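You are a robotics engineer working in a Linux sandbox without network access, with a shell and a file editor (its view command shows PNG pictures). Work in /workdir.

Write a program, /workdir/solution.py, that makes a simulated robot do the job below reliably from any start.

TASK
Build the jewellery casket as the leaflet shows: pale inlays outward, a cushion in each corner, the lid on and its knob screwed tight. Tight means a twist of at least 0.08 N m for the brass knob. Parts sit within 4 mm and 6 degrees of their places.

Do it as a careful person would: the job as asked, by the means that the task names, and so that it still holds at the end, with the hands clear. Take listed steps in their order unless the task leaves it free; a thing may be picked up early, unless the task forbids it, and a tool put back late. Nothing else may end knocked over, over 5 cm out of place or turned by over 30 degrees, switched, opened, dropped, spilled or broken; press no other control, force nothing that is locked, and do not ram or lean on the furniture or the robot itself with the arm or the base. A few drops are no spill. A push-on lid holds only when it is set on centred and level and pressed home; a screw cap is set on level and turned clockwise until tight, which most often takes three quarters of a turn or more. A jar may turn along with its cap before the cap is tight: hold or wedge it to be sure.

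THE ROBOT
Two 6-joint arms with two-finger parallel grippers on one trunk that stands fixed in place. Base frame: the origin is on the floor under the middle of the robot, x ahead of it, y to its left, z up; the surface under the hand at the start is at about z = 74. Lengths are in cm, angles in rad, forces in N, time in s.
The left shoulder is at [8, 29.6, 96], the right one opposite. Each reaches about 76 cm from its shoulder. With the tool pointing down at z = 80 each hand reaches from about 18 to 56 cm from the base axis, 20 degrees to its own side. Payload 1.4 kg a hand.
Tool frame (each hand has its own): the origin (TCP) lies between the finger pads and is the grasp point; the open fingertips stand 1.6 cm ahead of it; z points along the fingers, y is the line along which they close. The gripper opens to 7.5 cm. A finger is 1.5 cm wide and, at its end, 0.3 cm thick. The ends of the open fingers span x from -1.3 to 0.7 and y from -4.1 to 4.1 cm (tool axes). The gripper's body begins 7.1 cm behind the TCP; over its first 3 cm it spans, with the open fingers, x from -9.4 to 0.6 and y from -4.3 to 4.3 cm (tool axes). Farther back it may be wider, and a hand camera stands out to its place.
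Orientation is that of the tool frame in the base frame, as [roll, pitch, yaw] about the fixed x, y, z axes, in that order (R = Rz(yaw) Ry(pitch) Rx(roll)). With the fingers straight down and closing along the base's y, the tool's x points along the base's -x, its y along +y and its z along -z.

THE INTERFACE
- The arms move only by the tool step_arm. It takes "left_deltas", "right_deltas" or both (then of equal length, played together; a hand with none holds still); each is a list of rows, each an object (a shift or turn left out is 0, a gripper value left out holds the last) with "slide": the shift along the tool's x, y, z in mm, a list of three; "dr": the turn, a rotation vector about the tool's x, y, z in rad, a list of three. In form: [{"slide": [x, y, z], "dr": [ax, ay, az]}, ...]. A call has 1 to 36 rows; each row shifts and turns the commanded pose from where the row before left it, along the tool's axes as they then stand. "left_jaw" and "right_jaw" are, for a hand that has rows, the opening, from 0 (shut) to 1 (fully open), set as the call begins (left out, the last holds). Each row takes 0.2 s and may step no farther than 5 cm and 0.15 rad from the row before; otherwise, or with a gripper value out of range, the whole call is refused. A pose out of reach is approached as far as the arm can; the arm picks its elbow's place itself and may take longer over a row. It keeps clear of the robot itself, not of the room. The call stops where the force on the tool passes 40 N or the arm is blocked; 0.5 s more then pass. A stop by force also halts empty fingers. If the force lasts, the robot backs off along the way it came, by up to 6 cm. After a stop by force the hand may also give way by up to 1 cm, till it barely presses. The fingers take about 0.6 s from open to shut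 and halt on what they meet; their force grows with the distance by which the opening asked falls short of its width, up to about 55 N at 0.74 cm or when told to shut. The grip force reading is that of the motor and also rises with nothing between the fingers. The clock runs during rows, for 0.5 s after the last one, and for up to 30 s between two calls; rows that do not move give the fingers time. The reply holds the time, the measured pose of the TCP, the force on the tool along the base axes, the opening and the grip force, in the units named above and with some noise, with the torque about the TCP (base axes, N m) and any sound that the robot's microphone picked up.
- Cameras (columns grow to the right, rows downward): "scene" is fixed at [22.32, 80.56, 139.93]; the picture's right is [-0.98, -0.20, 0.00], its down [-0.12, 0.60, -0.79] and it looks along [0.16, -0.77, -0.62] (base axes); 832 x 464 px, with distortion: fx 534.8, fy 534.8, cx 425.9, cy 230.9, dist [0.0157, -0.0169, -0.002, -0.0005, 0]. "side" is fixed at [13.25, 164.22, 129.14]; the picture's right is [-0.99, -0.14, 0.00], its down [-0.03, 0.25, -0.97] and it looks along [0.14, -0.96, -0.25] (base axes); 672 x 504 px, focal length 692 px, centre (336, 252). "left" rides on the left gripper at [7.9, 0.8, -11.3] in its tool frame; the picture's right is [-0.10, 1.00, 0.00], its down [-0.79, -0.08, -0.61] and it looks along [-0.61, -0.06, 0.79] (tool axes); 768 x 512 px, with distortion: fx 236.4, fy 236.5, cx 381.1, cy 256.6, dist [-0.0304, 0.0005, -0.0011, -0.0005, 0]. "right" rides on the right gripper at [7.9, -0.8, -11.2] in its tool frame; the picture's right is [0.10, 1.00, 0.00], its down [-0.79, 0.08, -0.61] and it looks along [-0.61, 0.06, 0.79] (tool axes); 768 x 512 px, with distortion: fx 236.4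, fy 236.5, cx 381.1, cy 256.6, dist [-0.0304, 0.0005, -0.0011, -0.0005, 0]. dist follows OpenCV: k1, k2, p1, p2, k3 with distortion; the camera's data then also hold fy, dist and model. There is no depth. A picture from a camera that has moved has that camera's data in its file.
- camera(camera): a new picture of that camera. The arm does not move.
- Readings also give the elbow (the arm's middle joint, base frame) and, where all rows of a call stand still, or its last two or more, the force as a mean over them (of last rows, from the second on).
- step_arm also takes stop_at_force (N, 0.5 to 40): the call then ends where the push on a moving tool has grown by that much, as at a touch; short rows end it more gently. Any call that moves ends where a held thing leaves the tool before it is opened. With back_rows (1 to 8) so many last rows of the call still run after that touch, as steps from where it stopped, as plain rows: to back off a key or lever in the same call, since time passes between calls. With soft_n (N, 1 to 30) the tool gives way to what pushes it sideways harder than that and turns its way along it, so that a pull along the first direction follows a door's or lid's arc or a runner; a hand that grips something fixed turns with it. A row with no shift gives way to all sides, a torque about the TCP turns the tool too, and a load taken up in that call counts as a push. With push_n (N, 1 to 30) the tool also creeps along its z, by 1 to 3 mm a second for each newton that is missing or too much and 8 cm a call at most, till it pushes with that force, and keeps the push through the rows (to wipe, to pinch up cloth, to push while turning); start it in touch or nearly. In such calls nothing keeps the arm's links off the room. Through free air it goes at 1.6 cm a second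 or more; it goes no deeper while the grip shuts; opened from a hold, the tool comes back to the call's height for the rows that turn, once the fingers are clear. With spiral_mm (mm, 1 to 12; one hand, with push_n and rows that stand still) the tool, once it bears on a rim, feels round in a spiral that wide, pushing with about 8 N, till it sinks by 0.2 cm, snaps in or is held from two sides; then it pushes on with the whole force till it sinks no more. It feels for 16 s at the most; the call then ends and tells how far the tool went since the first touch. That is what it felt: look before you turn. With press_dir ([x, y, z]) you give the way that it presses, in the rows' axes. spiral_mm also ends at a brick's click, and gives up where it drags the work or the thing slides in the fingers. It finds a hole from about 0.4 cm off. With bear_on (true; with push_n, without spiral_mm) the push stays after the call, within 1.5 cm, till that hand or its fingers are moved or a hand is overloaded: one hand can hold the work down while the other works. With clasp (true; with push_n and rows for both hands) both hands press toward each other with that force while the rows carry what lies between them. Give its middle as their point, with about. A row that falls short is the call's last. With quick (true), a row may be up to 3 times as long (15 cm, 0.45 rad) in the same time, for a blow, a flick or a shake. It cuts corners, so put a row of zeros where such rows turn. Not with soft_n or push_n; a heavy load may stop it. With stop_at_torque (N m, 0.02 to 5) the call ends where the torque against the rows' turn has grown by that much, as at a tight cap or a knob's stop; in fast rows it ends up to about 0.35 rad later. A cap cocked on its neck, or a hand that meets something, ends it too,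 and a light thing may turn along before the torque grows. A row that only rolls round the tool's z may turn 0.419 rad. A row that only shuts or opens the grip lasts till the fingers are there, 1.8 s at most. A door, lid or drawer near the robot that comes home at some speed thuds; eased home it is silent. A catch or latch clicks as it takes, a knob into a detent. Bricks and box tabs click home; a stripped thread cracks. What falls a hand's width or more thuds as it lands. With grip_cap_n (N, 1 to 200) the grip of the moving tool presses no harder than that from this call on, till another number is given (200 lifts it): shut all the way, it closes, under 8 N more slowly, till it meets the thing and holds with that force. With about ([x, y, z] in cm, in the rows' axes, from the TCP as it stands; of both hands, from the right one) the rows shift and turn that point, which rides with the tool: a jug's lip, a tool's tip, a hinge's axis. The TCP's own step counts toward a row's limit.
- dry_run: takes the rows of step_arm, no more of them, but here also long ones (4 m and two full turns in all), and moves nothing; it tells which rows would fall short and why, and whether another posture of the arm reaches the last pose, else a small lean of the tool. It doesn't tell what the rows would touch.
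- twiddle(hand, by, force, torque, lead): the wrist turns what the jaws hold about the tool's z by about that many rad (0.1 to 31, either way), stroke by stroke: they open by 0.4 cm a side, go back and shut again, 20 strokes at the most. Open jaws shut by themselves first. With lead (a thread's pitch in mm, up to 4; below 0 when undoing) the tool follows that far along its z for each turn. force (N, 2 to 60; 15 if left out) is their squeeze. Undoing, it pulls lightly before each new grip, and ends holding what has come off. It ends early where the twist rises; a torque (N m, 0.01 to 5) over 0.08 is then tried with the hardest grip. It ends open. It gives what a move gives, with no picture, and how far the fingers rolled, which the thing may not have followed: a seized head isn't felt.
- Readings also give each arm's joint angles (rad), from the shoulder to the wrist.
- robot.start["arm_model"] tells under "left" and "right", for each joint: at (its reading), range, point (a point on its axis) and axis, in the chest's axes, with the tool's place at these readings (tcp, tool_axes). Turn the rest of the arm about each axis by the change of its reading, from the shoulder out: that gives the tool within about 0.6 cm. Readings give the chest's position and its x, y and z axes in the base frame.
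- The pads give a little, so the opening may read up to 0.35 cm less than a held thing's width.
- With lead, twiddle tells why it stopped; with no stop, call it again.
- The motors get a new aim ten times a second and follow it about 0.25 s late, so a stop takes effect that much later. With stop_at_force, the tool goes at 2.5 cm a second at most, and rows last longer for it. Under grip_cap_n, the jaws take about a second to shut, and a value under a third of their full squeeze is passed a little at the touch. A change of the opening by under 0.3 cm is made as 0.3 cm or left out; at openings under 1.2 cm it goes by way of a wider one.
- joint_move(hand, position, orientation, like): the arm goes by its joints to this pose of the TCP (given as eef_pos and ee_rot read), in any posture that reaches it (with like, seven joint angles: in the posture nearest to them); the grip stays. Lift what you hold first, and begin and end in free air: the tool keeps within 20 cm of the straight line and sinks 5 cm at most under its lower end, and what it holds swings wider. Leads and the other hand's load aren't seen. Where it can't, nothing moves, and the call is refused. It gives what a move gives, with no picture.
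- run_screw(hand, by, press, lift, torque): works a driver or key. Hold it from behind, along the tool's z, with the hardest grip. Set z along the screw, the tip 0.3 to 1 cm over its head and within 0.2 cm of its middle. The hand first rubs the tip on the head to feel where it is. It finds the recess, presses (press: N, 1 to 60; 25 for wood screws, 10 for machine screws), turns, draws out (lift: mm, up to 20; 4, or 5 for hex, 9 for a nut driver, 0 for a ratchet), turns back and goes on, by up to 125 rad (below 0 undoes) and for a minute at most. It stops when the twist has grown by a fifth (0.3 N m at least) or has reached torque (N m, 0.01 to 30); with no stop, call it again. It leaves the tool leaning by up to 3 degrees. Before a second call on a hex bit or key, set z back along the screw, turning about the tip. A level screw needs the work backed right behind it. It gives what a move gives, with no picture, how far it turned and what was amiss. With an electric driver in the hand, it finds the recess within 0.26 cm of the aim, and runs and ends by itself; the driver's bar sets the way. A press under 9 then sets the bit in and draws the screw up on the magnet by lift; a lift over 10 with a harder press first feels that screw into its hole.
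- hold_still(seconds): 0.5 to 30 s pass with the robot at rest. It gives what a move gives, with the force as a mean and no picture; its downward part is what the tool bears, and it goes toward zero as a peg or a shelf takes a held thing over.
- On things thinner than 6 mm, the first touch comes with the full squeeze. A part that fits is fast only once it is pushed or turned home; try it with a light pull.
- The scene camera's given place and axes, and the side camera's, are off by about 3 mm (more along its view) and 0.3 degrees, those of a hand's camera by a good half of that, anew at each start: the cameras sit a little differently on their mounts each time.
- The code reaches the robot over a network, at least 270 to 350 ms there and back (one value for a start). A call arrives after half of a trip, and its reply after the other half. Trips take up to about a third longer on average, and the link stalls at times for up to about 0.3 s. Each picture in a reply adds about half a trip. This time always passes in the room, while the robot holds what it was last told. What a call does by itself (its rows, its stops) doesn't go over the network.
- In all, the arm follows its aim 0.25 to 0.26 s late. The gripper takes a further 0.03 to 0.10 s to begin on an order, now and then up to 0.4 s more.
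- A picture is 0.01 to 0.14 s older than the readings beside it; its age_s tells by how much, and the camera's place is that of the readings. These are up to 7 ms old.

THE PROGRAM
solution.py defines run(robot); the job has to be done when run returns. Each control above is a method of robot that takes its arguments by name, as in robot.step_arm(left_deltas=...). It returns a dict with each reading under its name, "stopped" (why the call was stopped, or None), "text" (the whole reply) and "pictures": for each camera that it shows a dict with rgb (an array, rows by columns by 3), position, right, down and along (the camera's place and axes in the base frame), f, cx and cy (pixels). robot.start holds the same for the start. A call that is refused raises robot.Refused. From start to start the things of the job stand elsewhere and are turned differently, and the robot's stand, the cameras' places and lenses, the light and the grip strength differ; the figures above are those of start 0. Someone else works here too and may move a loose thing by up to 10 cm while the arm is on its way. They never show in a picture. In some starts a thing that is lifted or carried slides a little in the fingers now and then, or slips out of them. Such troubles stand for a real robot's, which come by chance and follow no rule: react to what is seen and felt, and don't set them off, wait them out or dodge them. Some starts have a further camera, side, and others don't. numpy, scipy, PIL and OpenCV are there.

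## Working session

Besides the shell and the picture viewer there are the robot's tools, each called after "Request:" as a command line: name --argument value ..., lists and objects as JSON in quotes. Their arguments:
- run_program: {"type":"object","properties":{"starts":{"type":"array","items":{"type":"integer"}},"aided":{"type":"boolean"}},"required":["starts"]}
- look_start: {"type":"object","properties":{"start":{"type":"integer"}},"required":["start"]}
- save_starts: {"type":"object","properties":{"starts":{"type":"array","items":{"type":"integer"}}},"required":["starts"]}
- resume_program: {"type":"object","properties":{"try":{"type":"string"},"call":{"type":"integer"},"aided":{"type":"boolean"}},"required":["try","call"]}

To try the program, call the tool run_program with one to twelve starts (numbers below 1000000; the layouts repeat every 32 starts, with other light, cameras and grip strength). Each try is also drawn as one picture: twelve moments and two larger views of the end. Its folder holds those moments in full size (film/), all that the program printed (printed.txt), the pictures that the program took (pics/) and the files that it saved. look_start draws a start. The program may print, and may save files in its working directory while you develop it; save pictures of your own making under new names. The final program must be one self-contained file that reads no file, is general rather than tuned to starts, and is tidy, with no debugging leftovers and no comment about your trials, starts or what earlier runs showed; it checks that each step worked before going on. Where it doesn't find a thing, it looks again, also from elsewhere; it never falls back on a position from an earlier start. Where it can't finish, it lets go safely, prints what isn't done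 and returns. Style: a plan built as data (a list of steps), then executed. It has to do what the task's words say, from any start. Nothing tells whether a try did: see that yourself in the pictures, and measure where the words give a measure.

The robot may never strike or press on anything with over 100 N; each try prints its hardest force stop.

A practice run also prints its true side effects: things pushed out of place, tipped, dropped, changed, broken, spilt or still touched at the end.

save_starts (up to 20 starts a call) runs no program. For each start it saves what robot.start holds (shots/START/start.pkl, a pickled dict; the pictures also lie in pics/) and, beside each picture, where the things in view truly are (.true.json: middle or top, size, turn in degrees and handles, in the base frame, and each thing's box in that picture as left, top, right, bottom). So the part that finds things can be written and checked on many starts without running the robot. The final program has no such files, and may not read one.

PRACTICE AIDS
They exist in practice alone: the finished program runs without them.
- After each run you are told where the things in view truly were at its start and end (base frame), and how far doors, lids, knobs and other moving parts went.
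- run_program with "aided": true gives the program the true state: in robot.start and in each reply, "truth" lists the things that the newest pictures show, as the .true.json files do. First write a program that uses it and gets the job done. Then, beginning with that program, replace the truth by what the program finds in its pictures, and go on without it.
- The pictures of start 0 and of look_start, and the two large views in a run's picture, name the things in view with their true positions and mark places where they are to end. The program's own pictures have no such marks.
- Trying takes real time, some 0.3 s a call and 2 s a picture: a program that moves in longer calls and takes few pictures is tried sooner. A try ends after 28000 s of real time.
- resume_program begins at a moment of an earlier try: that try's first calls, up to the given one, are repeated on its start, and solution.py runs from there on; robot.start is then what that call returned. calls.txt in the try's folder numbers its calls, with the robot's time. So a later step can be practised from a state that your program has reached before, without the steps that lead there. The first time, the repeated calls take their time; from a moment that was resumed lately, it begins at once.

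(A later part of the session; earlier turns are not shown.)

Request:
run_program --starts '[0,1,2,3,4,5,6,7,8,9,10,11]'

```text
start 0: the program crashed; ended at 51 s after 18 calls; force stops 0; side effects: none; picture: runs/009_start0/film.png
truly, at the start (base frame, cm): corner post middle [40.5, 25.8, 78.2], turned 7.0 degrees; corner post middle [26.6, 26.7, 78.2], turned -94.0 degrees; corner post middle [22.3, 26.8, 77.1], turned -10.0 degrees; corner post middle [23.7, -16.6, 77.1], turned -48.0 degrees; long side panel middle [53.4, 34.5, 77.6], turned -90.0 degrees; long side panel middle [49.1, 34.5, 77.6], turned -90.0 degrees; short end panel middle [44.8, 34.5, 77.6], turned -90.0 degrees; short end panel middle [40.5, 34.5, 77.6], turned -90.0 degrees; long divider middle [36.2, 34.5, 76.8], turned -90.0 degrees; cross divider middle [31.9, 34.5, 76.8], turned -90.0 degrees; cross divider middle [27.6, 34.5, 76.8], turned -90.0 degrees; red velvet cushion middle [37.4, -18.9, 76.5], turned 177.0 degrees; red velvet cushion middle [28.7, -28.7, 76.0], turned 53.0 degrees; red velvet cushion middle [25.0, -7.8, 76.5], turned 69.0 degrees; red velvet cushion middle [23.4, 8.8, 76.2], turned 131.0 degrees; casket lid middle [48.7, -15.0, 77.5], turned -90.0 degrees
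truly, at the end (base frame, cm): corner post middle [40.5, 25.8, 78.2], turned 7.0 degrees; corner post middle [26.6, 26.7, 78.2], turned -94.0 degrees; corner post middle [22.3, 26.8, 77.1], turned -10.0 degrees; corner post middle [23.7, -16.6, 77.1], turned -48.0 degrees; long side panel middle [53.4, 34.5, 77.6], turned -90.0 degrees; long side panel middle [49.1, 34.5, 77.6], turned -90.0 degrees; short end panel middle [44.8, 34.5, 77.6], turned -90.0 degrees; short end panel middle [40.5, 34.5, 77.6], turned -90.0 degrees; long divider middle [36.2, 34.5, 76.8], turned -90.0 degrees; cross divider middle [31.9, 34.5, 76.8], turned -90.0 degrees; cross divider middle [27.6, 34.5, 76.8], turned -90.0 degrees; red velvet cushion middle [37.4, -18.9, 76.5], turned 177.0 degrees; red velvet cushion middle [28.7, -28.7, 76.0], turned 53.0 degrees; red velvet cushion middle [25.0, -7.8, 76.5], turned 69.0 degrees; red velvet cushion middle [23.4, 8.8, 76.2], turned 131.0 degrees; casket lid middle [48.7, -15.0, 77.5], turned -90.0 degrees
.49 -3.19  0.91  1.42 -1.55 -5.24]
[6] follow left 14 q err [-0.16  4.04 -7.11  3.98 -1.68 -5.33] way [-1.  1.  1. -1. -1.  1.] F [-1.2 -0.4  1. ]
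[7] catch left [-0.02  0.11  0.   -0.01 -0.11 -0.01] [ 0.   -0.   -0.02]
[7] look left 0.88 786 [-0.6  -2.51  0.31 -0.24 -0.08 -0.15]
[8] follow left 22 q err [ 2.14  2.69 13.61  1.86  1.1   5.54] way [-1.   -1.    0.62 -1.    1.   -1.  ] F [ 0.2  2.  -3.1]
[9] catch left [-0.01  0.11 -0.01  0.01 -0.12 -0.02] [ 0.   -0.02 -0.01]
[9] look left 0.86 967 [ 6.02 -0.78 -0.26  0.78 -0.06 -0.06]
[10] follow left 15 q err [-1.85 -2.35 -1.82  3.08  2.8  -2.34] way [-1.  1. -1.  1. -1.  1.] F [-6.4  3.3 -2.1]
[11] catch left [-0.01  0.11  0.01  0.   -0.12 -0.01] [ 0.   -0.01 -0.01]
[11] look left 0.87 472 [ 2.82  0.67 -0.59  0.14 -0.13 -0.03]
[12] follow left 16 q err [-4.23  3.66 -1.97  0.79  2.89  2.21] way [ 1. -1.  1.  1.  1. -1.] F [5.3 2.6 1.2]
[13] follow right 15 q err [-5.34 -0.42 -0.77 -5.25  3.22 -1.81] way [ 1.  1. -1. -1. -1.  1.] F [-4.3 -3.6 -3.9]
[14] catch right [ 0. -0. -0. -0.  0.  0.] [-0.01  0.    0.  ]
[14] look right 0.9 1048 [ 6.3  -1.75  1.71 -1.87 -3.71  1.2 ]
[15] follow right 15 q err [-3.26 -0.44 -0.26 -4.09  1.76  1.29] way [ 1.  1.  1. -1.  1. -1.] F [-3.  -1.4 -0.4]
[16] catch right [-0.03  0.04  0.   -0.03 -0.04  0.01] [-0.  0.  0.]
[16] look right 0.92 273 [-2.49  0.27 -0.3  -0.01 -0.2   0.07]
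[17] follow right 21 q err [-2.65 -3.5   2.2   1.64 -1.43 -0.63] way [ 1.  1. -1.  1. -1.  1.] F [-5.  -9.1 -4.3]
[18] catch right [-0.02  0.04  0.   -0.03 -0.04  0.01] [0.01 0.03 0.05]
[18] look right 0.9 1121 [-2.94 -0.39 -2.02 -0.4  -0.23 -0.03]
Traceback (most recent call last):
  File "solution.py", line 5, in run
    try: job(robot)
         ~~~^^^^^^^
  File "solution.py", line 16, in job
    h.travel(frame((np.clip(bx+x,30,46),by+s*y,z),downward(s*yaw*DEG,pitch*DEG)),88); h.look()
    ~~~~~~~~^^^^^^^^^^^^^^^^^^^^^^^^^^^^^^^^^^^^^^^^^^^^^^^^^^^^^^^^^^^^^^^^^^^^^^^^
  File "/workdir/src/hand.py", line 74, in travel
    self.follow(up + across + [B] + down, **options)
    ~~~~~~~~~~~^^^^^^^^^^^^^^^^^^^^^^^^^^^^^^^^^^^^^
  File "/workdir/src/hand.py", line 43, in follow
    raise Trouble(f'the {self.side} arm cannot reach that far')
hand.Trouble: the right arm cannot reach that far

start 1: the program crashed; ended at 18 s after 7 calls; force stops 0; side effects: none; picture: runs/009_start1/film.png
truly, at the start (base frame, cm): corner post middle [36.8, -2.2, 78.2], turned -112.0 degrees; corner post middle [43.9, 2.9, 78.2], turned 85.0 degrees; corner post middle [33.8, 5.3, 77.1], turned 161.0 degrees; corner post middle [36.7, -35.6, 78.2], turned -97.0 degrees; long side panel middle [63.4, 14.5, 77.6], turned -90.0 degrees; long side panel middle [59.1, 14.5, 77.6], turned -90.0 degrees; short end panel middle [54.8, 14.5, 77.6], turned -90.0 degrees; short end panel middle [50.5, 14.5, 77.6], turned -90.0 degrees; long divider middle [46.2, 14.5, 76.8], turned -90.0 degrees; cross divider middle [41.9, 14.5, 76.8], turned -90.0 degrees; cross divider middle [37.6, 14.5, 76.8], turned -90.0 degrees; red velvet cushion middle [46.2, -36.5, 76.5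], turned -164.0 degrees; red velvet cushion middle [32.5, -12.9, 76.0], turned 152.0 degrees; red velvet cushion middle [43.3, -44.8, 76.5], turned 92.0 degrees; red velvet cushion middle [36.7, -42.2, 76.5], turned -38.0 degrees; casket lid middle [58.7, -35.0, 77.5], turned -90.0 degrees
truly, at the end (base frame, cm): corner post middle [36.8, -2.2, 78.2], turned -112.0 degrees; corner post middle [43.9, 2.9, 78.2], turned 85.0 degrees; corner post middle [33.8, 5.3, 77.1], turned 161.0 degrees; corner post middle [36.7, -35.6, 78.2], turned -97.0 degrees; long side panel middle [63.4, 14.5, 77.6], turned -90.0 degrees; long side panel middle [59.1, 14.5, 77.6], turned -90.0 degrees; short end panel middle [54.8, 14.5, 77.6], turned -90.0 degrees; short end panel middle [50.5, 14.5, 77.6], turned -90.0 degrees; long divider middle [46.2, 14.5, 76.8], turned -90.0 degrees; cross divider middle [41.9, 14.5, 76.8], turned -90.0 degrees; cross divider middle [37.6, 14.5, 76.8], turned -90.0 degrees; red velvet cushion middle [46.2, -36.5, 76.5], turned -164.0 degrees; red velvet cushion middle [32.5, -12.9, 76.0], turned 152.0 degrees; red velvet cushion middle [43.3, -44.8, 76.5], turned 92.0 degrees; red velvet cushion middle [36.7, -42.2, 76.5], turned -38.0 degrees; casket lid middle [58.7, -35.0, 77.5], turned -90.0 degrees
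[1] follow left 6 q err [-3.39  2.08 -6.46  0.97 -2.12 -1.77] way [ 1.  1. -1.  1. -1. -1.] F [-2.1 -2.1 -1. ]
[2] follow right 11 q err [  1.1    7.66 -17.13  -3.17  -7.47  -0.37] way [-1.  1. -1. -1. -1. -1.] F [0.4 0.3 0.8]
[3] scene (np.float64(0.7365010799136069), np.int64(682))
[4] follow left 16 q err [  2.68   1.75 -10.22   4.3    6.61  -4.75] way [-1.  1. -1.  1.  1. -1.] F [-5.4  3.9 -3.1]
[5] catch left [-0.    0.   -0.02 -0.02  0.   -0.01] [-0.02  0.    0.01]
[5] look left 0.92 1158 [-8.59 12.02  0.79  0.68  1.15  0.54]
[6] follow left 15 q err [ 2.77 -0.38  3.97 -3.03 -4.51  0.43] way [-1.  1.  1. -1. -1.  1.] F [-2.6  2.5 -1.6]
[7] catch left [ 0.05  0.11 -0.02  0.04 -0.11 -0.01] [ 0. -0. -0.]
[7] look left 0.88 784 [-4.22 -0.39 -0.2  -0.19  0.14 -0.07]
Traceback (most recent call last):
  File "solution.py", line 5, in run
    try: job(robot)
         ~~~^^^^^^^
  File "solution.py", line 16, in job
    h.travel(frame((np.clip(bx+x,30,46),by+s*y,z),downward(s*yaw*DEG,pitch*DEG)),88); h.look()
    ~~~~~~~~^^^^^^^^^^^^^^^^^^^^^^^^^^^^^^^^^^^^^^^^^^^^^^^^^^^^^^^^^^^^^^^^^^^^^^^^
  File "/workdir/src/hand.py", line 74, in travel
    self.follow(up + across + [B] + down, **options)
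    ~~~~~~~~~~~^^^^^^^^^^^^^^^^^^^^^^^^^^^^^^^^^^^^^
  File "/workdir/src/hand.py", line 43, in follow
    raise Trouble(f'the {self.side} arm cannot reach that far')
hand.Trouble: the left arm cannot reach that far

start 2: the program crashed; ended at 52 s after 18 calls; force stops 0; side effects: none; picture: runs/009_start2/film.png
truly, at the start (base frame, cm): corner post middle [61.2, 18.0, 78.2], turned 27.0 degrees; corner post middle [47.8, 18.2, 78.2], turned 136.0 degrees; corner post middle [55.6, 17.3, 78.2], turned 13.0 degrees; corner post middle [37.1, 17.4, 78.2], turned -128.0 degrees; long side panel middle [58.4, 29.5, 77.6], turned -90.0 degrees; long side panel middle [54.1, 29.5, 77.6], turned -90.0 degrees; short end panel middle [49.8, 29.5, 77.6], turned -90.0 degrees; short end panel middle [45.5, 29.5, 77.6], turned -90.0 degrees; long divider middle [41.2, 29.5, 76.8], turned -90.0 degrees; cross divider middle [36.9, 29.5, 76.8], turned -90.0 degrees; cross divider middle [32.6, 29.5, 76.8], turned -90.0 degrees; red velvet cushion middle [28.7, 12.4, 76.3], turned 50.0 degrees; red velvet cushion middle [38.4, -22.3, 76.5], turned -179.0 degrees; red velvet cushion middle [28.3, -30.4, 76.1], turned -177.0 degrees; red velvet cushion middle [27.6, 5.2, 76.0], turned -112.0 degrees; casket lid middle [53.7, -20.0, 77.5], turned -90.0 degrees
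truly, at the end (base frame, cm): corner post middle [61.2, 18.0, 78.2], turned 27.0 degrees; corner post middle [47.8, 18.2, 78.2], turned 136.0 degrees; corner post middle [55.6, 17.3, 78.2], turned 13.0 degrees; corner post middle [37.1, 17.4, 78.2], turned -128.0 degrees; long side panel middle [58.4, 29.5, 77.6], turned -90.0 degrees; long side panel middle [54.1, 29.5, 77.6], turned -90.0 degrees; short end panel middle [49.8, 29.5, 77.6], turned -90.0 degrees; short end panel middle [45.5, 29.5, 77.6], turned -90.0 degrees; long divider middle [41.2, 29.5, 76.8], turned -90.0 degrees; cross divider middle [36.9, 29.5, 76.8], turned -90.0 degrees; cross divider middle [32.6, 29.5, 76.8], turned -90.0 degrees; red velvet cushion middle [28.7, 12.4, 76.3], turned 50.0 degrees; red velvet cushion middle [38.4, -22.3, 76.5], turned -179.0 degrees; red velvet cushion middle [28.3, -30.4, 76.1], turned -177.0 degrees; red velvet cushion middle [27.6, 5.2, 76.0], turned -112.0 degrees; casket lid middle [53.7, -20.0, 77.5], turned -90.0 degrees
5 -0.   -1.02 -3.87  3.42]
[6] follow left 15 q err [-1.77  1.32 -0.38 -8.86  4.89 -5.41] way [-1.  1.  1. -1.  1.  1.] F [-0.2  0.   0.8]
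[7] catch left [ 0.08  0.03 -0.01  0.08 -0.03 -0.  ] [0.   0.   0.01]
[7] look left 0.87 793 [-6.26 -6.53 -0.56  0.24 -0.25 -0.08]
[8] follow left 22 q err [-0.46 -0.42  1.73 -9.93  1.81  2.93] way [-1.  1. -1. -1.  1. -1.] F [-2.7  2.6 -2.5]
[9] catch left [ 0.08  0.03  0.03  0.07 -0.03  0.03] [-0.    0.01 -0.01]
[9] look left 0.91 997 [-7.73 -1.26 -1.64  0.51  0.05 -0.03]
[10] follow left 15 q err [-1.75  0.48 -1.53  0.45  0.9  -6.24] way [ 1.  1. -1.  1. -1.  1.] F [-10.5   4.9  -3.2]
[11] catch left [ 0.09  0.04  0.03  0.08 -0.03  0.04] [0.01 0.01 0.01]
[11] look left 0.88 482 [-3.86  0.55 -1.55  0.1  -0.25  0.15]
[12] follow left 18 q err [-1.27  2.95 -1.63 10.01  3.77  1.85] way [ 1. -1.  1.  1.  1. -1.] F [3.3 1.3 1.8]
[13] follow right 14 q err [-0.05  2.58 -6.48 -5.64 -5.53  2.82] way [ 1.  1. -1. -1. -1.  1.] F [-4.7 -2.4 -2.9]
[14] catch right [-0.01  0.01 -0.    0.   -0.01  0.01] [ 0.01 -0.    0.01]
[14] look right 0.88 1124 [ 3.12  9.6   1.14  1.37  1.12 -1.23]
[15] follow right 15 q err [-1.05 -0.17 -4.4  -0.83 -2.62 -2.15] way [ 1.  1.  1. -1. -1. -1.] F [ 1.3 -0.2  0.7]
[16] catch right [ 0.01  0.04 -0.    0.02 -0.04  0.  ] [-0.   -0.   -0.01]
[16] look right 0.92 289 [ 0.28 -2.37  0.35 -0.02  0.27  0.03]
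[17] follow right 21 q err [ 0.43 -2.76  0.51 -0.18 -5.6  -2.52] way [ 1.  1. -1.  1. -1.  1.] F [-5.4 -6.2 -2.8]
[18] catch right [ 0.    0.03 -0.    0.01 -0.04  0.01] [-0.01 -0.01  0.02]
[18] look right 0.93 1172 [ 1.78 -2.12 -0.83 -0.45 -0.12  0.17]
Traceback (most recent call last):
  File "solution.py", line 5, in run
    try: job(robot)
         ~~~^^^^^^^
  File "solution.py", line 16, in job
    h.travel(frame((np.clip(bx+x,30,46),by+s*y,z),downward(s*yaw*DEG,pitch*DEG)),88); h.look()
    ~~~~~~~~^^^^^^^^^^^^^^^^^^^^^^^^^^^^^^^^^^^^^^^^^^^^^^^^^^^^^^^^^^^^^^^^^^^^^^^^
  File "/workdir/src/hand.py", line 74, in travel
    self.follow(up + across + [B] + down, **options)
    ~~~~~~~~~~~^^^^^^^^^^^^^^^^^^^^^^^^^^^^^^^^^^^^^
  File "/workdir/src/hand.py", line 43, in follow
    raise Trouble(f'the {self.side} arm cannot reach that far')
hand.Trouble: the right arm cannot reach that far

start 3: the program crashed; ended at 26 s after 9 calls; force stops 0; side effects: none; picture: runs/009_start3/film.png
truly, at the start (base frame, cm): corner post middle [26.8, 10.6, 77.1], turned 128.0 degrees; corner post middle [27.0, 1.5, 77.1], turned -111.0 degrees; corner post middle [31.1, -7.4, 78.2], turned 57.0 degrees; corner post middle [36.1, 14.5, 78.2], turned 32.0 degrees; long side panel middle [58.4, 24.5, 77.6], turned -90.0 degrees; long side panel middle [54.1, 24.5, 77.6], turned -90.0 degrees; short end panel middle [49.8, 24.5, 77.6], turned -90.0 degrees; short end panel middle [45.5, 24.5, 77.6], turned -90.0 degrees; long divider middle [41.2, 24.5, 76.8], turned -90.0 degrees; cross divider middle [36.9, 24.5, 76.8], turned -90.0 degrees; cross divider middle [32.6, 24.5, 76.8], turned -90.0 degrees; red velvet cushion middle [34.5, -38.0, 76.2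], turned -117.0 degrees; red velvet cushion middle [42.6, -24.7, 76.5], turned -143.0 degrees; red velvet cushion middle [27.2, -21.2, 75.9], turned 161.0 degrees; red velvet cushion middle [30.9, -30.6, 76.5], turned 178.0 degrees; casket lid middle [53.7, -25.0, 77.5], turned -90.0 degrees
truly, at the end (base frame, cm): corner post middle [26.8, 10.6, 77.1], turned 128.0 degrees; corner post middle [27.0, 1.5, 77.1], turned -111.0 degrees; corner post middle [31.1, -7.4, 78.2], turned 57.0 degrees; corner post middle [36.1, 14.5, 78.2], turned 32.0 degrees; long side panel middle [58.4, 24.5, 77.6], turned -90.0 degrees; long side panel middle [54.1, 24.5, 77.6], turned -90.0 degrees; short end panel middle [49.8, 24.5, 77.6], turned -90.0 degrees; short end panel middle [45.5, 24.5, 77.6], turned -90.0 degrees; long divider middle [41.2, 24.5, 76.8], turned -90.0 degrees; cross divider middle [36.9, 24.5, 76.8], turned -90.0 degrees; cross divider middle [32.6, 24.5, 76.8], turned -90.0 degrees; red velvet cushion middle [34.5, -38.0, 76.2], turned -117.0 degrees; red velvet cushion middle [42.6, -24.7, 76.5], turned -143.0 degrees; red velvet cushion middle [27.2, -21.2, 75.9], turned 161.0 degrees; red velvet cushion middle [30.9, -30.6, 76.5], turned 178.0 degrees; casket lid middle [53.7, -25.0, 77.5], turned -90.0 degrees
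[1] follow left 13 q err [ -2.1    0.05 -13.68  -3.86  -0.63   1.08] way [ 1.  1. -1. -1. -1.  1.] F [ 1.  -0.3  1.9]
[2] follow right 17 q err [-1.07 -5.01  4.85 -2.89  5.62 -2.37] way [-1.   -1.    0.99  1.    1.   -1.  ] F [ 2.5 -0.8 -0.1]
[3] scene (np.float64(0.8767019667170953), np.int64(1159))
[4] follow left 13 q err [  0.82  -0.8   -0.96 -10.18  -1.37  -2.51] way [-1.  1. -1. -1.  1. -1.] F [-3.   1.1 -1.9]
[5] catch left [-0.01  0.   -0.02 -0.01  0.01 -0.01] [-0.    0.02  0.01]
[5] look left 0.9 1069 [-2.42 -5.89  1.04  0.02 -1.26 -1.51]
[6] follow left 15 q err [ 0.36 -0.3  -0.36 -5.23 -1.68  1.44] way [-1.  1.  1. -1. -1.  1.] F [0.4 0.  1.6]
[7] catch left [ 0.11 -0.09 -0.02  0.1   0.11 -0.  ] [-0.  0.  0.]
[7] look left 0.89 791 [ 0.21 -2.92 -0.31 -0.15 -0.19 -0.1 ]
[8] follow left 21 q err [ 1.91 -1.68 -1.6   6.53 -1.21  2.22] way [-1.  1. -1.  1.  1. -1.] F [-5.4  5.7 -2.4]
[9] catch left [ 0.12 -0.09 -0.1   0.11  0.1  -0.08] [-0.01 -0.01  0.01]
[9] look left 0.89 1000 [ 2.45 -0.02 -1.6   0.76  0.17 -0.07]
Traceback (most recent call last):
  File "solution.py", line 5, in run
    try: job(robot)
         ~~~^^^^^^^
  File "solution.py", line 16, in job
    h.travel(frame((np.clip(bx+x,30,46),by+s*y,z),downward(s*yaw*DEG,pitch*DEG)),88); h.look()
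    ~~~~~~~~^^^^^^^^^^^^^^^^^^^^^^^^^^^^^^^^^^^^^^^^^^^^^^^^^^^^^^^^^^^^^^^^^^^^^^^^
  File "/workdir/src/hand.py", line 74, in travel
    self.follow(up + across + [B] + down, **options)
    ~~~~~~~~~~~^^^^^^^^^^^^^^^^^^^^^^^^^^^^^^^^^^^^^
  File "/workdir/src/hand.py", line 43, in follow
    raise Trouble(f'the {self.side} arm cannot reach that far')
hand.Trouble: the left arm cannot reach that far

start 4: the program crashed; ended at 7 s after 3 calls; force stops 0; side effects: none; picture: runs/009_start4/film.png
truly, at the start (base frame, cm): corner post middle [66.7, 18.1, 78.2], turned -38.0 degrees; corner post middle [37.6, 31.8, 77.1], turned -123.0 degrees; corner post middle [47.8, 10.4, 78.2], turned 32.0 degrees; corner post middle [51.7, -20.7, 78.2], turned -145.0 degrees; long side panel middle [68.4, 29.5, 77.6], turned -90.0 degrees; long side panel middle [64.1, 29.5, 77.6], turned -90.0 degrees; short end panel middle [59.8, 29.5, 77.6], turned -90.0 degrees; short end panel middle [55.5, 29.5, 77.6], turned -90.0 degrees; long divider middle [51.2, 29.5, 76.8], turned -90.0 degrees; cross divider middle [46.9, 29.5, 76.8], turned -90.0 degrees; cross divider middle [42.6, 29.5, 76.8], turned -90.0 degrees; red velvet cushion middle [43.0, -19.7, 76.5], turned -53.0 degrees; red velvet cushion middle [47.4, -26.6, 76.5], turned -180.0 degrees; red velvet cushion middle [51.3, -9.3, 76.5], turned 73.0 degrees; red velvet cushion middle [40.0, -29.2, 76.5], turned 106.0 degrees; casket lid middle [63.7, -20.0, 77.5], turned -90.0 degrees
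truly, at the end (base frame, cm): corner post middle [66.7, 18.1, 78.2], turned -38.0 degrees; corner post middle [37.6, 31.8, 77.1], turned -123.0 degrees; corner post middle [47.8, 10.4, 78.2], turned 32.0 degrees; corner post middle [51.7, -20.7, 78.2], turned -145.0 degrees; long side panel middle [68.4, 29.5, 77.6], turned -90.0 degrees; long side panel middle [64.1, 29.5, 77.6], turned -90.0 degrees; short end panel middle [59.8, 29.5, 77.6], turned -90.0 degrees; short end panel middle [55.5, 29.5, 77.6], turned -90.0 degrees; long divider middle [51.2, 29.5, 76.8], turned -90.0 degrees; cross divider middle [46.9, 29.5, 76.8], turned -90.0 degrees; cross divider middle [42.6, 29.5, 76.8], turned -90.0 degrees; red velvet cushion middle [43.0, -19.7, 76.5], turned -53.0 degrees; red velvet cushion middle [47.4, -26.6, 76.5], turned -180.0 degrees; red velvet cushion middle [51.3, -9.3, 76.5], turned 73.0 degrees; red velvet cushion middle [40.0, -29.2, 76.5], turned 106.0 degrees; casket lid middle [63.7, -20.0, 77.5], turned -90.0 degrees
[1] follow left 4 q err [-1.4   0.51 -1.87  2.03 -0.93  3.29] way [ 1.  1. -1.  1. -1. -1.] F [-3.  -2.7 -3. ]
[2] follow right 14 q err [ 4.52 -0.67 -3.16 -0.72 -9.27  1.61] way [-1. -1. -1.  1. -1. -1.] F [ 0.3  2.1 -1.9]
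[3] scene (np.float64(0.7593984962406015), np.int64(707))
Traceback (most recent call last):
  File "solution.py", line 5, in run
    try: job(robot)
         ~~~^^^^^^^
  File "solution.py", line 16, in job
    h.travel(frame((np.clip(bx+x,30,46),by+s*y,z),downward(s*yaw*DEG,pitch*DEG)),88); h.look()
    ~~~~~~~~^^^^^^^^^^^^^^^^^^^^^^^^^^^^^^^^^^^^^^^^^^^^^^^^^^^^^^^^^^^^^^^^^^^^^^^^
  File "/workdir/src/hand.py", line 74, in travel
    self.follow(up + across + [B] + down, **options)
    ~~~~~~~~~~~^^^^^^^^^^^^^^^^^^^^^^^^^^^^^^^^^^^^^
  File "/workdir/src/hand.py", line 43, in follow
    raise Trouble(f'the {self.side} arm cannot reach that far')
hand.Trouble: the left arm cannot reach that far

start 5: the program crashed; ended at 7 s after 3 calls; force stops 0; side effects: none; picture: runs/009_start5/film.png
truly, at the start (base frame, cm): corner post middle [40.8, -8.5, 78.2], turned -39.0 degrees; corner post middle [38.6, 4.4, 77.1], turned -24.0 degrees; corner post middle [61.4, 10.1, 78.2], turned -158.0 degrees; corner post middle [38.7, -27.1, 77.1], turned 149.0 degrees; long side panel middle [68.4, 19.5, 77.6], turned -90.0 degrees; long side panel middle [64.1, 19.5, 77.6], turned -90.0 degrees; short end panel middle [59.8, 19.5, 77.6], turned -90.0 degrees; short end panel middle [55.5, 19.5, 77.6], turned -90.0 degrees; long divider middle [51.2, 19.5, 76.8], turned -90.0 degrees; cross divider middle [46.9, 19.5, 76.8], turned -90.0 degrees; cross divider middle [42.6, 19.5, 76.8], turned -90.0 degrees; red velvet cushion middle [40.9, -42.9, 76.2], turned 149.0 degrees; red velvet cushion middle [50.1, -26.3, 76.5], turned -117.0 degrees; red velvet cushion middle [49.2, -34.6, 76.5], turned -59.0 degrees; red velvet cushion middle [47.9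, -43.7, 76.0], turned -2.0 degrees; casket lid middle [63.7, -30.0, 77.5], turned -90.0 degrees
truly, at the end (base frame, cm): corner post middle [40.8, -8.5, 78.2], turned -39.0 degrees; corner post middle [38.6, 4.4, 77.1], turned -24.0 degrees; corner post middle [61.4, 10.1, 78.2], turned -158.0 degrees; corner post middle [38.7, -27.1, 77.1], turned 149.0 degrees; long side panel middle [68.4, 19.5, 77.6], turned -90.0 degrees; long side panel middle [64.1, 19.5, 77.6], turned -90.0 degrees; short end panel middle [59.8, 19.5, 77.6], turned -90.0 degrees; short end panel middle [55.5, 19.5, 77.6], turned -90.0 degrees; long divider middle [51.2, 19.5, 76.8], turned -90.0 degrees; cross divider middle [46.9, 19.5, 76.8], turned -90.0 degrees; cross divider middle [42.6, 19.5, 76.8], turned -90.0 degrees; red velvet cushion middle [40.9, -42.9, 76.2], turned 149.0 degrees; red velvet cushion middle [50.1, -26.3, 76.5], turned -117.0 degrees; red velvet cushion middle [49.2, -34.6, 76.5], turned -59.0 degrees; red velvet cushion middle [47.9, -43.7, 76.0], turned -2.0 degrees; casket lid middle [63.7, -30.0, 77.5], turned -90.0 degrees
[1] follow left 5 q err [-1.61 -0.64  0.54 -1.91 -2.02 -2.  ] way [ 1.  1. -1.  1. -1. -1.] F [-3.1 -2.4 -2.1]
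[2] follow right 11 q err [ 1.23 -1.43  0.31  1.03 -9.38  0.45] way [-1. -1. -1.  1. -1. -1.] F [-0.9  2.  -4.1]
[3] scene (np.float64(0.8632478632478633), np.int64(1212))
Traceback (most recent call last):
  File "solution.py", line 5, in run
    try: job(robot)
         ~~~^^^^^^^
  File "solution.py", line 16, in job
    h.travel(frame((np.clip(bx+x,30,46),by+s*y,z),downward(s*yaw*DEG,pitch*DEG)),88); h.look()
    ~~~~~~~~^^^^^^^^^^^^^^^^^^^^^^^^^^^^^^^^^^^^^^^^^^^^^^^^^^^^^^^^^^^^^^^^^^^^^^^^
  File "/workdir/src/hand.py", line 74, in travel
    self.follow(up + across + [B] + down, **options)
    ~~~~~~~~~~~^^^^^^^^^^^^^^^^^^^^^^^^^^^^^^^^^^^^^
  File "/workdir/src/hand.py", line 43, in follow
    raise Trouble(f'the {self.side} arm cannot reach that far')
hand.Trouble: the left arm cannot reach that far

start 6: the program ran to its end; ended at 59 s after 21 calls; force stops 0; side effects: none; picture: runs/009_start6/film.png
truly, at the start (base frame, cm): corner post middle [57.1, 16.4, 77.1], turned -2.0 degrees; corner post middle [59.6, -8.9, 75.3], turned 171.0 degrees; corner post middle [51.0, -13.7, 78.2], turned 0.0 degrees; corner post middle [35.9, -12.9, 78.2], turned 80.0 degrees; long side panel middle [53.4, 24.5, 77.6], turned -90.0 degrees; long side panel middle [49.1, 24.5, 77.6], turned -90.0 degrees; short end panel middle [44.8, 24.5, 77.6], turned -90.0 degrees; short end panel middle [40.5, 24.5, 77.6], turned -90.0 degrees; long divider middle [36.2, 24.5, 76.8], turned -90.0 degrees; cross divider middle [31.9, 24.5, 76.8], turned -90.0 degrees; cross divider middle [27.6, 24.5, 76.8], turned -90.0 degrees; red velvet cushion middle [23.6, -9.4, 76.2], turned -170.0 degrees; red velvet cushion middle [30.7, -33.6, 76.5],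 turned 143.0 degrees; red velvet cushion middle [22.3, 0.8, 75.9], turned -25.0 degrees; red velvet cushion middle [22.3, -18.0, 75.9], turned -127.0 degrees; casket lid middle [48.7, -25.0, 77.5], turned -90.0 degrees
truly, at the end (base frame, cm): corner post middle [57.1, 16.4, 77.1], turned -2.0 degrees; corner post middle [59.6, -8.9, 75.3], turned 171.0 degrees; corner post middle [51.0, -13.7, 78.2], turned 0.0 degrees; corner post middle [35.9, -12.9, 78.2], turned 80.0 degrees; long side panel middle [53.4, 24.5, 77.6], turned -90.0 degrees; long side panel middle [49.1, 24.5, 77.6], turned -90.0 degrees; short end panel middle [44.8, 24.5, 77.6], turned -90.0 degrees; short end panel middle [40.5, 24.5, 77.6], turned -90.0 degrees; long divider middle [36.2, 24.5, 76.8], turned -90.0 degrees; cross divider middle [31.9, 24.5, 76.8], turned -90.0 degrees; cross divider middle [27.6, 24.5, 76.8], turned -90.0 degrees; red velvet cushion middle [23.6, -9.4, 76.2], turned -170.0 degrees; red velvet cushion middle [30.7, -33.6, 76.5], turned 143.0 degrees; red velvet cushion middle [22.3, 0.8, 75.9], turned -25.0 degrees; red velvet cushion middle [22.3, -18.0, 75.9], turned -127.0 degrees; casket lid middle [48.7, -25.0, 77.5], turned -90.0 degrees
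8 -1.84] way [ 1.  1. -1. -1. -1. -1.] F [-2.5 -2.3 -3.1]
[2] follow right 14 q err [  0.67  -6.75   2.5   -2.76 -13.4    0.8 ] way [-1.   -0.94 -1.    1.   -1.   -1.  ] F [-0.4  1.  -2.9]
[3] scene (np.float64(0.8418674698795181), np.int64(1118))
[4] follow left 12 q err [-2.99  4.96 -4.   -0.03  4.16 -4.14] way [-1. -1.  1. -1.  1. -1.] F [ 6.5 -0.2  3.4]
[5] catch left [-0.01  0.   -0.01 -0.01 -0.    0.01] [-0.    0.    0.02]
[5] look left 0.89 1067 [-3.01  1.05 -2.32  1.33 -2.34  1.3 ]
[6] follow left 15 q err [-2.48  1.1  -0.64 -0.87 -3.74  1.11] way [-1.  1.  1. -1. -1.  1.] F [ 0.  -0.3  0.7]
[7] catch left [-0.05 -0.06 -0.02 -0.06  0.06  0.02] [-0.   -0.    0.03]
[7] look left 0.86 778 [-3.67 -5.83 -0.56 -0.33  0.02 -0.12]
[8] follow left 22 q err [-1.56  4.58 -4.81 -4.31  3.69 -1.92] way [-1.    1.   -1.    0.37  1.   -1.  ] F [-2.6  4.8 -1.9]
[9] catch left [-0.06 -0.05 -0.06 -0.06  0.06 -0.01] [-0.01  0.    0.02]
[9] look left 0.89 985 [-3.57 -1.2  -2.51  0.55 -0.13 -0.08]
[10] follow left 16 q err [-5.73 -1.8  -6.43  0.98 -1.95 -0.62] way [ 1.  1. -1.  1. -1.  1.] F [-8.4  7.1 -3.9]
[11] catch left [-0.05 -0.06 -0.09 -0.06  0.07 -0.03] [-0.    0.01  0.02]
[11] look left 0.88 481 [ 0.17  0.22  0.15  0.01 -0.39  0.1 ]
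[12] follow left 19 q err [ -1.34   2.36  -3.06  -1.17   7.7  -14.65] way [ 1. -1.  1.  1.  1. -1.] F [3.2 1.5 1.2]
[13] follow right 12 q err [-1.57  0.82 -6.35  2.73  8.93  3.9 ] way [ 1. -1.  1. -1.  1.  1.] F [ 3.5 -0.5  2.2]
[14] catch right [ 0.   -0.01 -0.   -0.    0.01 -0.  ] [-0.01  0.    0.  ]
[14] look right 0.92 1013 [-6.35  4.33  3.38  0.45 -1.36 -1.12]
[15] follow right 15 q err [-4.14 -3.58  0.2  -2.54 -3.01  1.07] way [ 1.  1.  1. -1. -1. -1.] F [-3.1 -1.   0.9]
[16] catch right [-0.01 -0.05 -0.   -0.01  0.05 -0.01] [ 0.    0.   -0.01]
[16] look right 0.94 282 [-1.5   2.92 -0.75 -0.03 -0.17  0.02]
[17] follow right 22 q err [-5.23 -0.31 -1.55  1.98 -1.14 -4.42] way [ 1.  1. -1.  1. -1.  1.] F [-3.3 -4.6 -3. ]
[18] catch right [-0.   -0.06 -0.12 -0.02  0.06 -0.12] [-0.03 -0.    0.02]
[18] look right 0.92 1160 [-1.34 -0.47 -2.66 -1.01 -0.17 -0.04]
[19] follow right 16 q err [ 2.14 -0.74 -5.89  5.14  0.74  5.07] way [-1.  1. -1.  1.  1. -1.] F [-8.8 -6.6 -2.5]
[20] catch right [-0.01 -0.06 -0.11 -0.03  0.06 -0.11] [-0.01  0.01 -0.  ]
[20] look right 0.93 623 [ 2.62  0.18  0.98  0.09 -0.35 -0.02]
[21] follow right 19 q err [ 0.16 -7.99  7.2  -0.37 -3.44 17.1 ] way [-1.   -1.    1.    1.   -1.    0.94] F [ 1.6 -1.1  0.9]

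start 7: the program crashed; ended at 50 s after 18 calls; force stops 0; side effects: none; picture: runs/009_start7/film.png
truly, at the start (base frame, cm): corner post middle [34.2, 2.6, 76.0], turned -112.0 degrees; corner post middle [22.5, -3.4, 77.1], turned 103.0 degrees; corner post middle [26.5, 10.6, 78.2], turned 89.0 degrees; corner post middle [52.2, -2.9, 78.2], turned 36.0 degrees; long side panel middle [53.4, 34.5, 77.6], turned -90.0 degrees; long side panel middle [49.1, 34.5, 77.6], turned -90.0 degrees; short end panel middle [44.8, 34.5, 77.6], turned -90.0 degrees; short end panel middle [40.5, 34.5, 77.6], turned -90.0 degrees; long divider middle [36.2, 34.5, 76.8], turned -90.0 degrees; cross divider middle [31.9, 34.5, 76.8], turned -90.0 degrees; cross divider middle [27.6, 34.5, 76.8], turned -90.0 degrees; red velvet cushion middle [32.2, -12.0, 76.5], turned -7.0 degrees; red velvet cushion middle [28.6, -28.9, 76.0], turned 36.0 degrees; red velvet cushion middle [24.9, -9.6, 76.5], turned -178.0 degrees; red velvet cushion middle [36.3, -19.2, 76.5], turned -4.0 degrees; casket lid middle [48.7, -15.0, 77.5], turned -90.0 degrees
truly, at the end (base frame, cm): corner post middle [34.2, 2.6, 76.0], turned -112.0 degrees; corner post middle [22.5, -3.4, 77.1], turned 103.0 degrees; corner post middle [26.5, 10.6, 78.2], turned 89.0 degrees; corner post middle [52.2, -2.9, 78.2], turned 36.0 degrees; long side panel middle [53.4, 34.5, 77.6], turned -90.0 degrees; long side panel middle [49.1, 34.5, 77.6], turned -90.0 degrees; short end panel middle [44.8, 34.5, 77.6], turned -90.0 degrees; short end panel middle [40.5, 34.5, 77.6], turned -90.0 degrees; long divider middle [36.2, 34.5, 76.8], turned -90.0 degrees; cross divider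 middle [31.9, 34.5, 76.8], turned -90.0 degrees; cross divider middle [27.6, 34.5, 76.8], turned -90.0 degrees; red velvet cushion middle [32.2, -12.0, 76.5], turned -7.0 degrees; red velvet cushion middle [28.6, -28.9, 76.0], turned 36.0 degrees; red velvet cushion middle [24.9, -9.6, 76.5], turned -178.0 degrees; red velvet cushion middle [36.3, -19.2, 76.5], turned -4.0 degrees; casket lid middle [48.7, -15.0, 77.5], turned -90.0 degrees
look left 0.89 1051 [-8.16 -1.71  0.58  0.02  0.16  1.32]
[6] follow left 15 q err [ 3.56 -2.29 -0.96 -2.12  6.95  0.51] way [-1.  1.  1. -1.  1.  1.] F [-1.5  1.1  0.9]
[7] catch left [ 0.1   0.02  0.02  0.11 -0.01 -0.02] [ 0.  0. -0.]
[7] look left 0.92 810 [ 0.38 -2.13  0.64 -0.19  0.26 -0.07]
[8] follow left 22 q err [0.64 1.32 1.09 3.35 3.37 5.6 ] way [-1. -1.  1. -1.  1. -1.] F [ 1.9  0.2 -1.3]
[9] catch left [ 0.11  0.03 -0.09  0.11 -0.02 -0.12] [-0.01 -0.   -0.01]
[9] look left 0.9 988 [-1.3   0.38 -1.18  1.2  -0.3  -0.09]
[10] follow left 15 q err [-0.07  0.28 -3.35  1.45 -1.35  0.16] way [-1.  1. -1.  1. -1.  1.] F [-5.   3.2 -2.1]
[11] catch left [ 0.11  0.03 -0.06  0.1  -0.03 -0.1 ] [ 0.   -0.01 -0.  ]
[11] look left 0.87 468 [-2.95 -1.27 -1.29  0.17 -0.   -0.01]
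[12] follow left 16 q err [-6.87  3.13 -5.95  3.65  7.16 -5.33] way [ 1. -1.  1.  1.  1. -1.] F [3.9 1.4 0.7]
[13] follow right 15 q err [-0.26 -5.28 -5.96 -5.53  9.4   4.94] way [ 1.  1. -1. -1.  1.  1.] F [-2.9 -2.2 -1.3]
[14] catch right [-0. -0. -0. -0. -0. -0.] [-0. -0.  0.]
[14] look right 0.93 1085 [-8.17 -0.41  0.53  0.36  1.86 -4.94]
[15] follow right 16 q err [ 1.81  3.7  -2.45  1.2  -4.54  2.31] way [ 1.  1.  1. -1. -1. -1.] F [1.1 1.3 1.3]
[16] catch right [ 0.03  0.06 -0.    0.03 -0.06  0.  ] [-0.   -0.    0.01]
[16] look right 0.91 269 [-3.92  1.58 -0.25 -0.14 -0.23 -0.02]
[17] follow right 21 q err [-0.14  3.41 -5.45  2.39 -2.47  4.64] way [ 1.  1. -1.  1. -1.  1.] F [-2.5 -4.3 -2. ]
[18] catch right [ 0.03  0.06  0.03  0.03 -0.07  0.04] [-0.   -0.01  0.03]
[18] look right 0.93 1157 [-4.13 -1.06 -2.34 -0.3  -0.01  0.08]
Traceback (most recent call last):
  File "solution.py", line 5, in run
    try: job(robot)
         ~~~^^^^^^^
  File "solution.py", line 16, in job
    h.travel(frame((np.clip(bx+x,30,46),by+s*y,z),downward(s*yaw*DEG,pitch*DEG)),88); h.look()
    ~~~~~~~~^^^^^^^^^^^^^^^^^^^^^^^^^^^^^^^^^^^^^^^^^^^^^^^^^^^^^^^^^^^^^^^^^^^^^^^^
  File "/workdir/src/hand.py", line 74, in travel
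    self.follow(up + across + [B] + down, **options)
    ~~~~~~~~~~~^^^^^^^^^^^^^^^^^^^^^^^^^^^^^^^^^^^^^
  File "/workdir/src/hand.py", line 43, in follow
    raise Trouble(f'the {self.side} arm cannot reach that far')
hand.Trouble: the right arm cannot reach that far

start 8: the program crashed; ended at 24 s after 9 calls; force stops 0; side effects: none; picture: runs/009_start8/film.png
truly, at the start (base frame, cm): corner post middle [39.7, 2.8, 78.2], turned -115.0 degrees; corner post middle [26.8, 15.9, 77.1], turned 99.0 degrees; corner post middle [36.4, -22.7, 78.2], turned -34.0 degrees; corner post middle [28.8, 11.0, 77.1], turned 8.0 degrees; long side panel middle [58.4, 19.5, 77.6], turned -90.0 degrees; long side panel middle [54.1, 19.5, 77.6], turned -90.0 degrees; short end panel middle [49.8, 19.5, 77.6], turned -90.0 degrees; short end panel middle [45.5, 19.5, 77.6], turned -90.0 degrees; long divider middle [41.2, 19.5, 76.8], turned -90.0 degrees; cross divider middle [36.9, 19.5, 76.8], turned -90.0 degrees; cross divider middle [32.6, 19.5, 76.8], turned -90.0 degrees; red velvet cushion middle [29.9, -11.7, 76.5], turned -10.0 degrees; red velvet cushion middle [41.2, -39.7, 76.5], turned -3.0 degrees; red velvet cushion middle [28.1, -24.0, 76.1], turned 3.0 degrees; red velvet cushion middle [30.8, -39.9, 76.5], turned 95.0 degrees; casket lid middle [53.7, -30.0, 77.5], turned -90.0 degrees
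truly, at the end (base frame, cm): corner post middle [39.7, 2.8, 78.2], turned -115.0 degrees; corner post middle [26.8, 15.9, 77.1], turned 99.0 degrees; corner post middle [36.4, -22.7, 78.2], turned -34.0 degrees; corner post middle [28.8, 11.0, 77.1], turned 8.0 degrees; long side panel middle [58.4, 19.5, 77.6], turned -90.0 degrees; long side panel middle [54.1, 19.5, 77.6], turned -90.0 degrees; short end panel middle [49.8, 19.5, 77.6], turned -90.0 degrees; short end panel middle [45.5, 19.5, 77.6], turned -90.0 degrees; long divider middle [41.2, 19.5, 76.8], turned -90.0 degrees; cross divider middle [36.9, 19.5, 76.8], turned -90.0 degrees; cross divider middle [32.6, 19.5, 76.8], turned -90.0 degrees; red velvet cushion middle [29.9, -11.7, 76.5], turned -10.0 degrees; red velvet cushion middle [41.2, -39.7, 76.5], turned -3.0 degrees; red velvet cushion middle [28.1, -24.0, 76.1], turned 3.0 degrees; red velvet cushion middle [30.8, -39.9, 76.5], turned 95.0 degrees; casket lid middle [53.7, -30.0, 77.5], turned -90.0 degrees
[1] follow left 5 q err [-2.67  3.05 -5.62 -0.7  -3.2  -3.45] way [ 1.  1. -1. -1. -1. -1.] F [-1.9 -1.8 -1. ]
[2] follow right 14 q err [ 0.84  1.71 -2.76 -4.34 -4.39 -2.59] way [-1. -1.  1. -1. -1. -1.] F [ 4.6 -2.2  1.3]
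[3] scene (np.float64(0.8503937007874016), np.int64(1188))
[4] follow left 14 q err [ 0.25 -0.94  0.72 -9.23  1.97 -7.2 ] way [-1.  1. -1. -1.  1. -1.] F [-1.8  2.2 -1.1]
[5] catch left [-0.01 -0.01  0.   -0.   -0.    0.01] [ 0.   -0.01  0.  ]
[5] look left 0.9 1145 [ 0.5   0.83  3.46 -1.16 -4.59  2.7 ]
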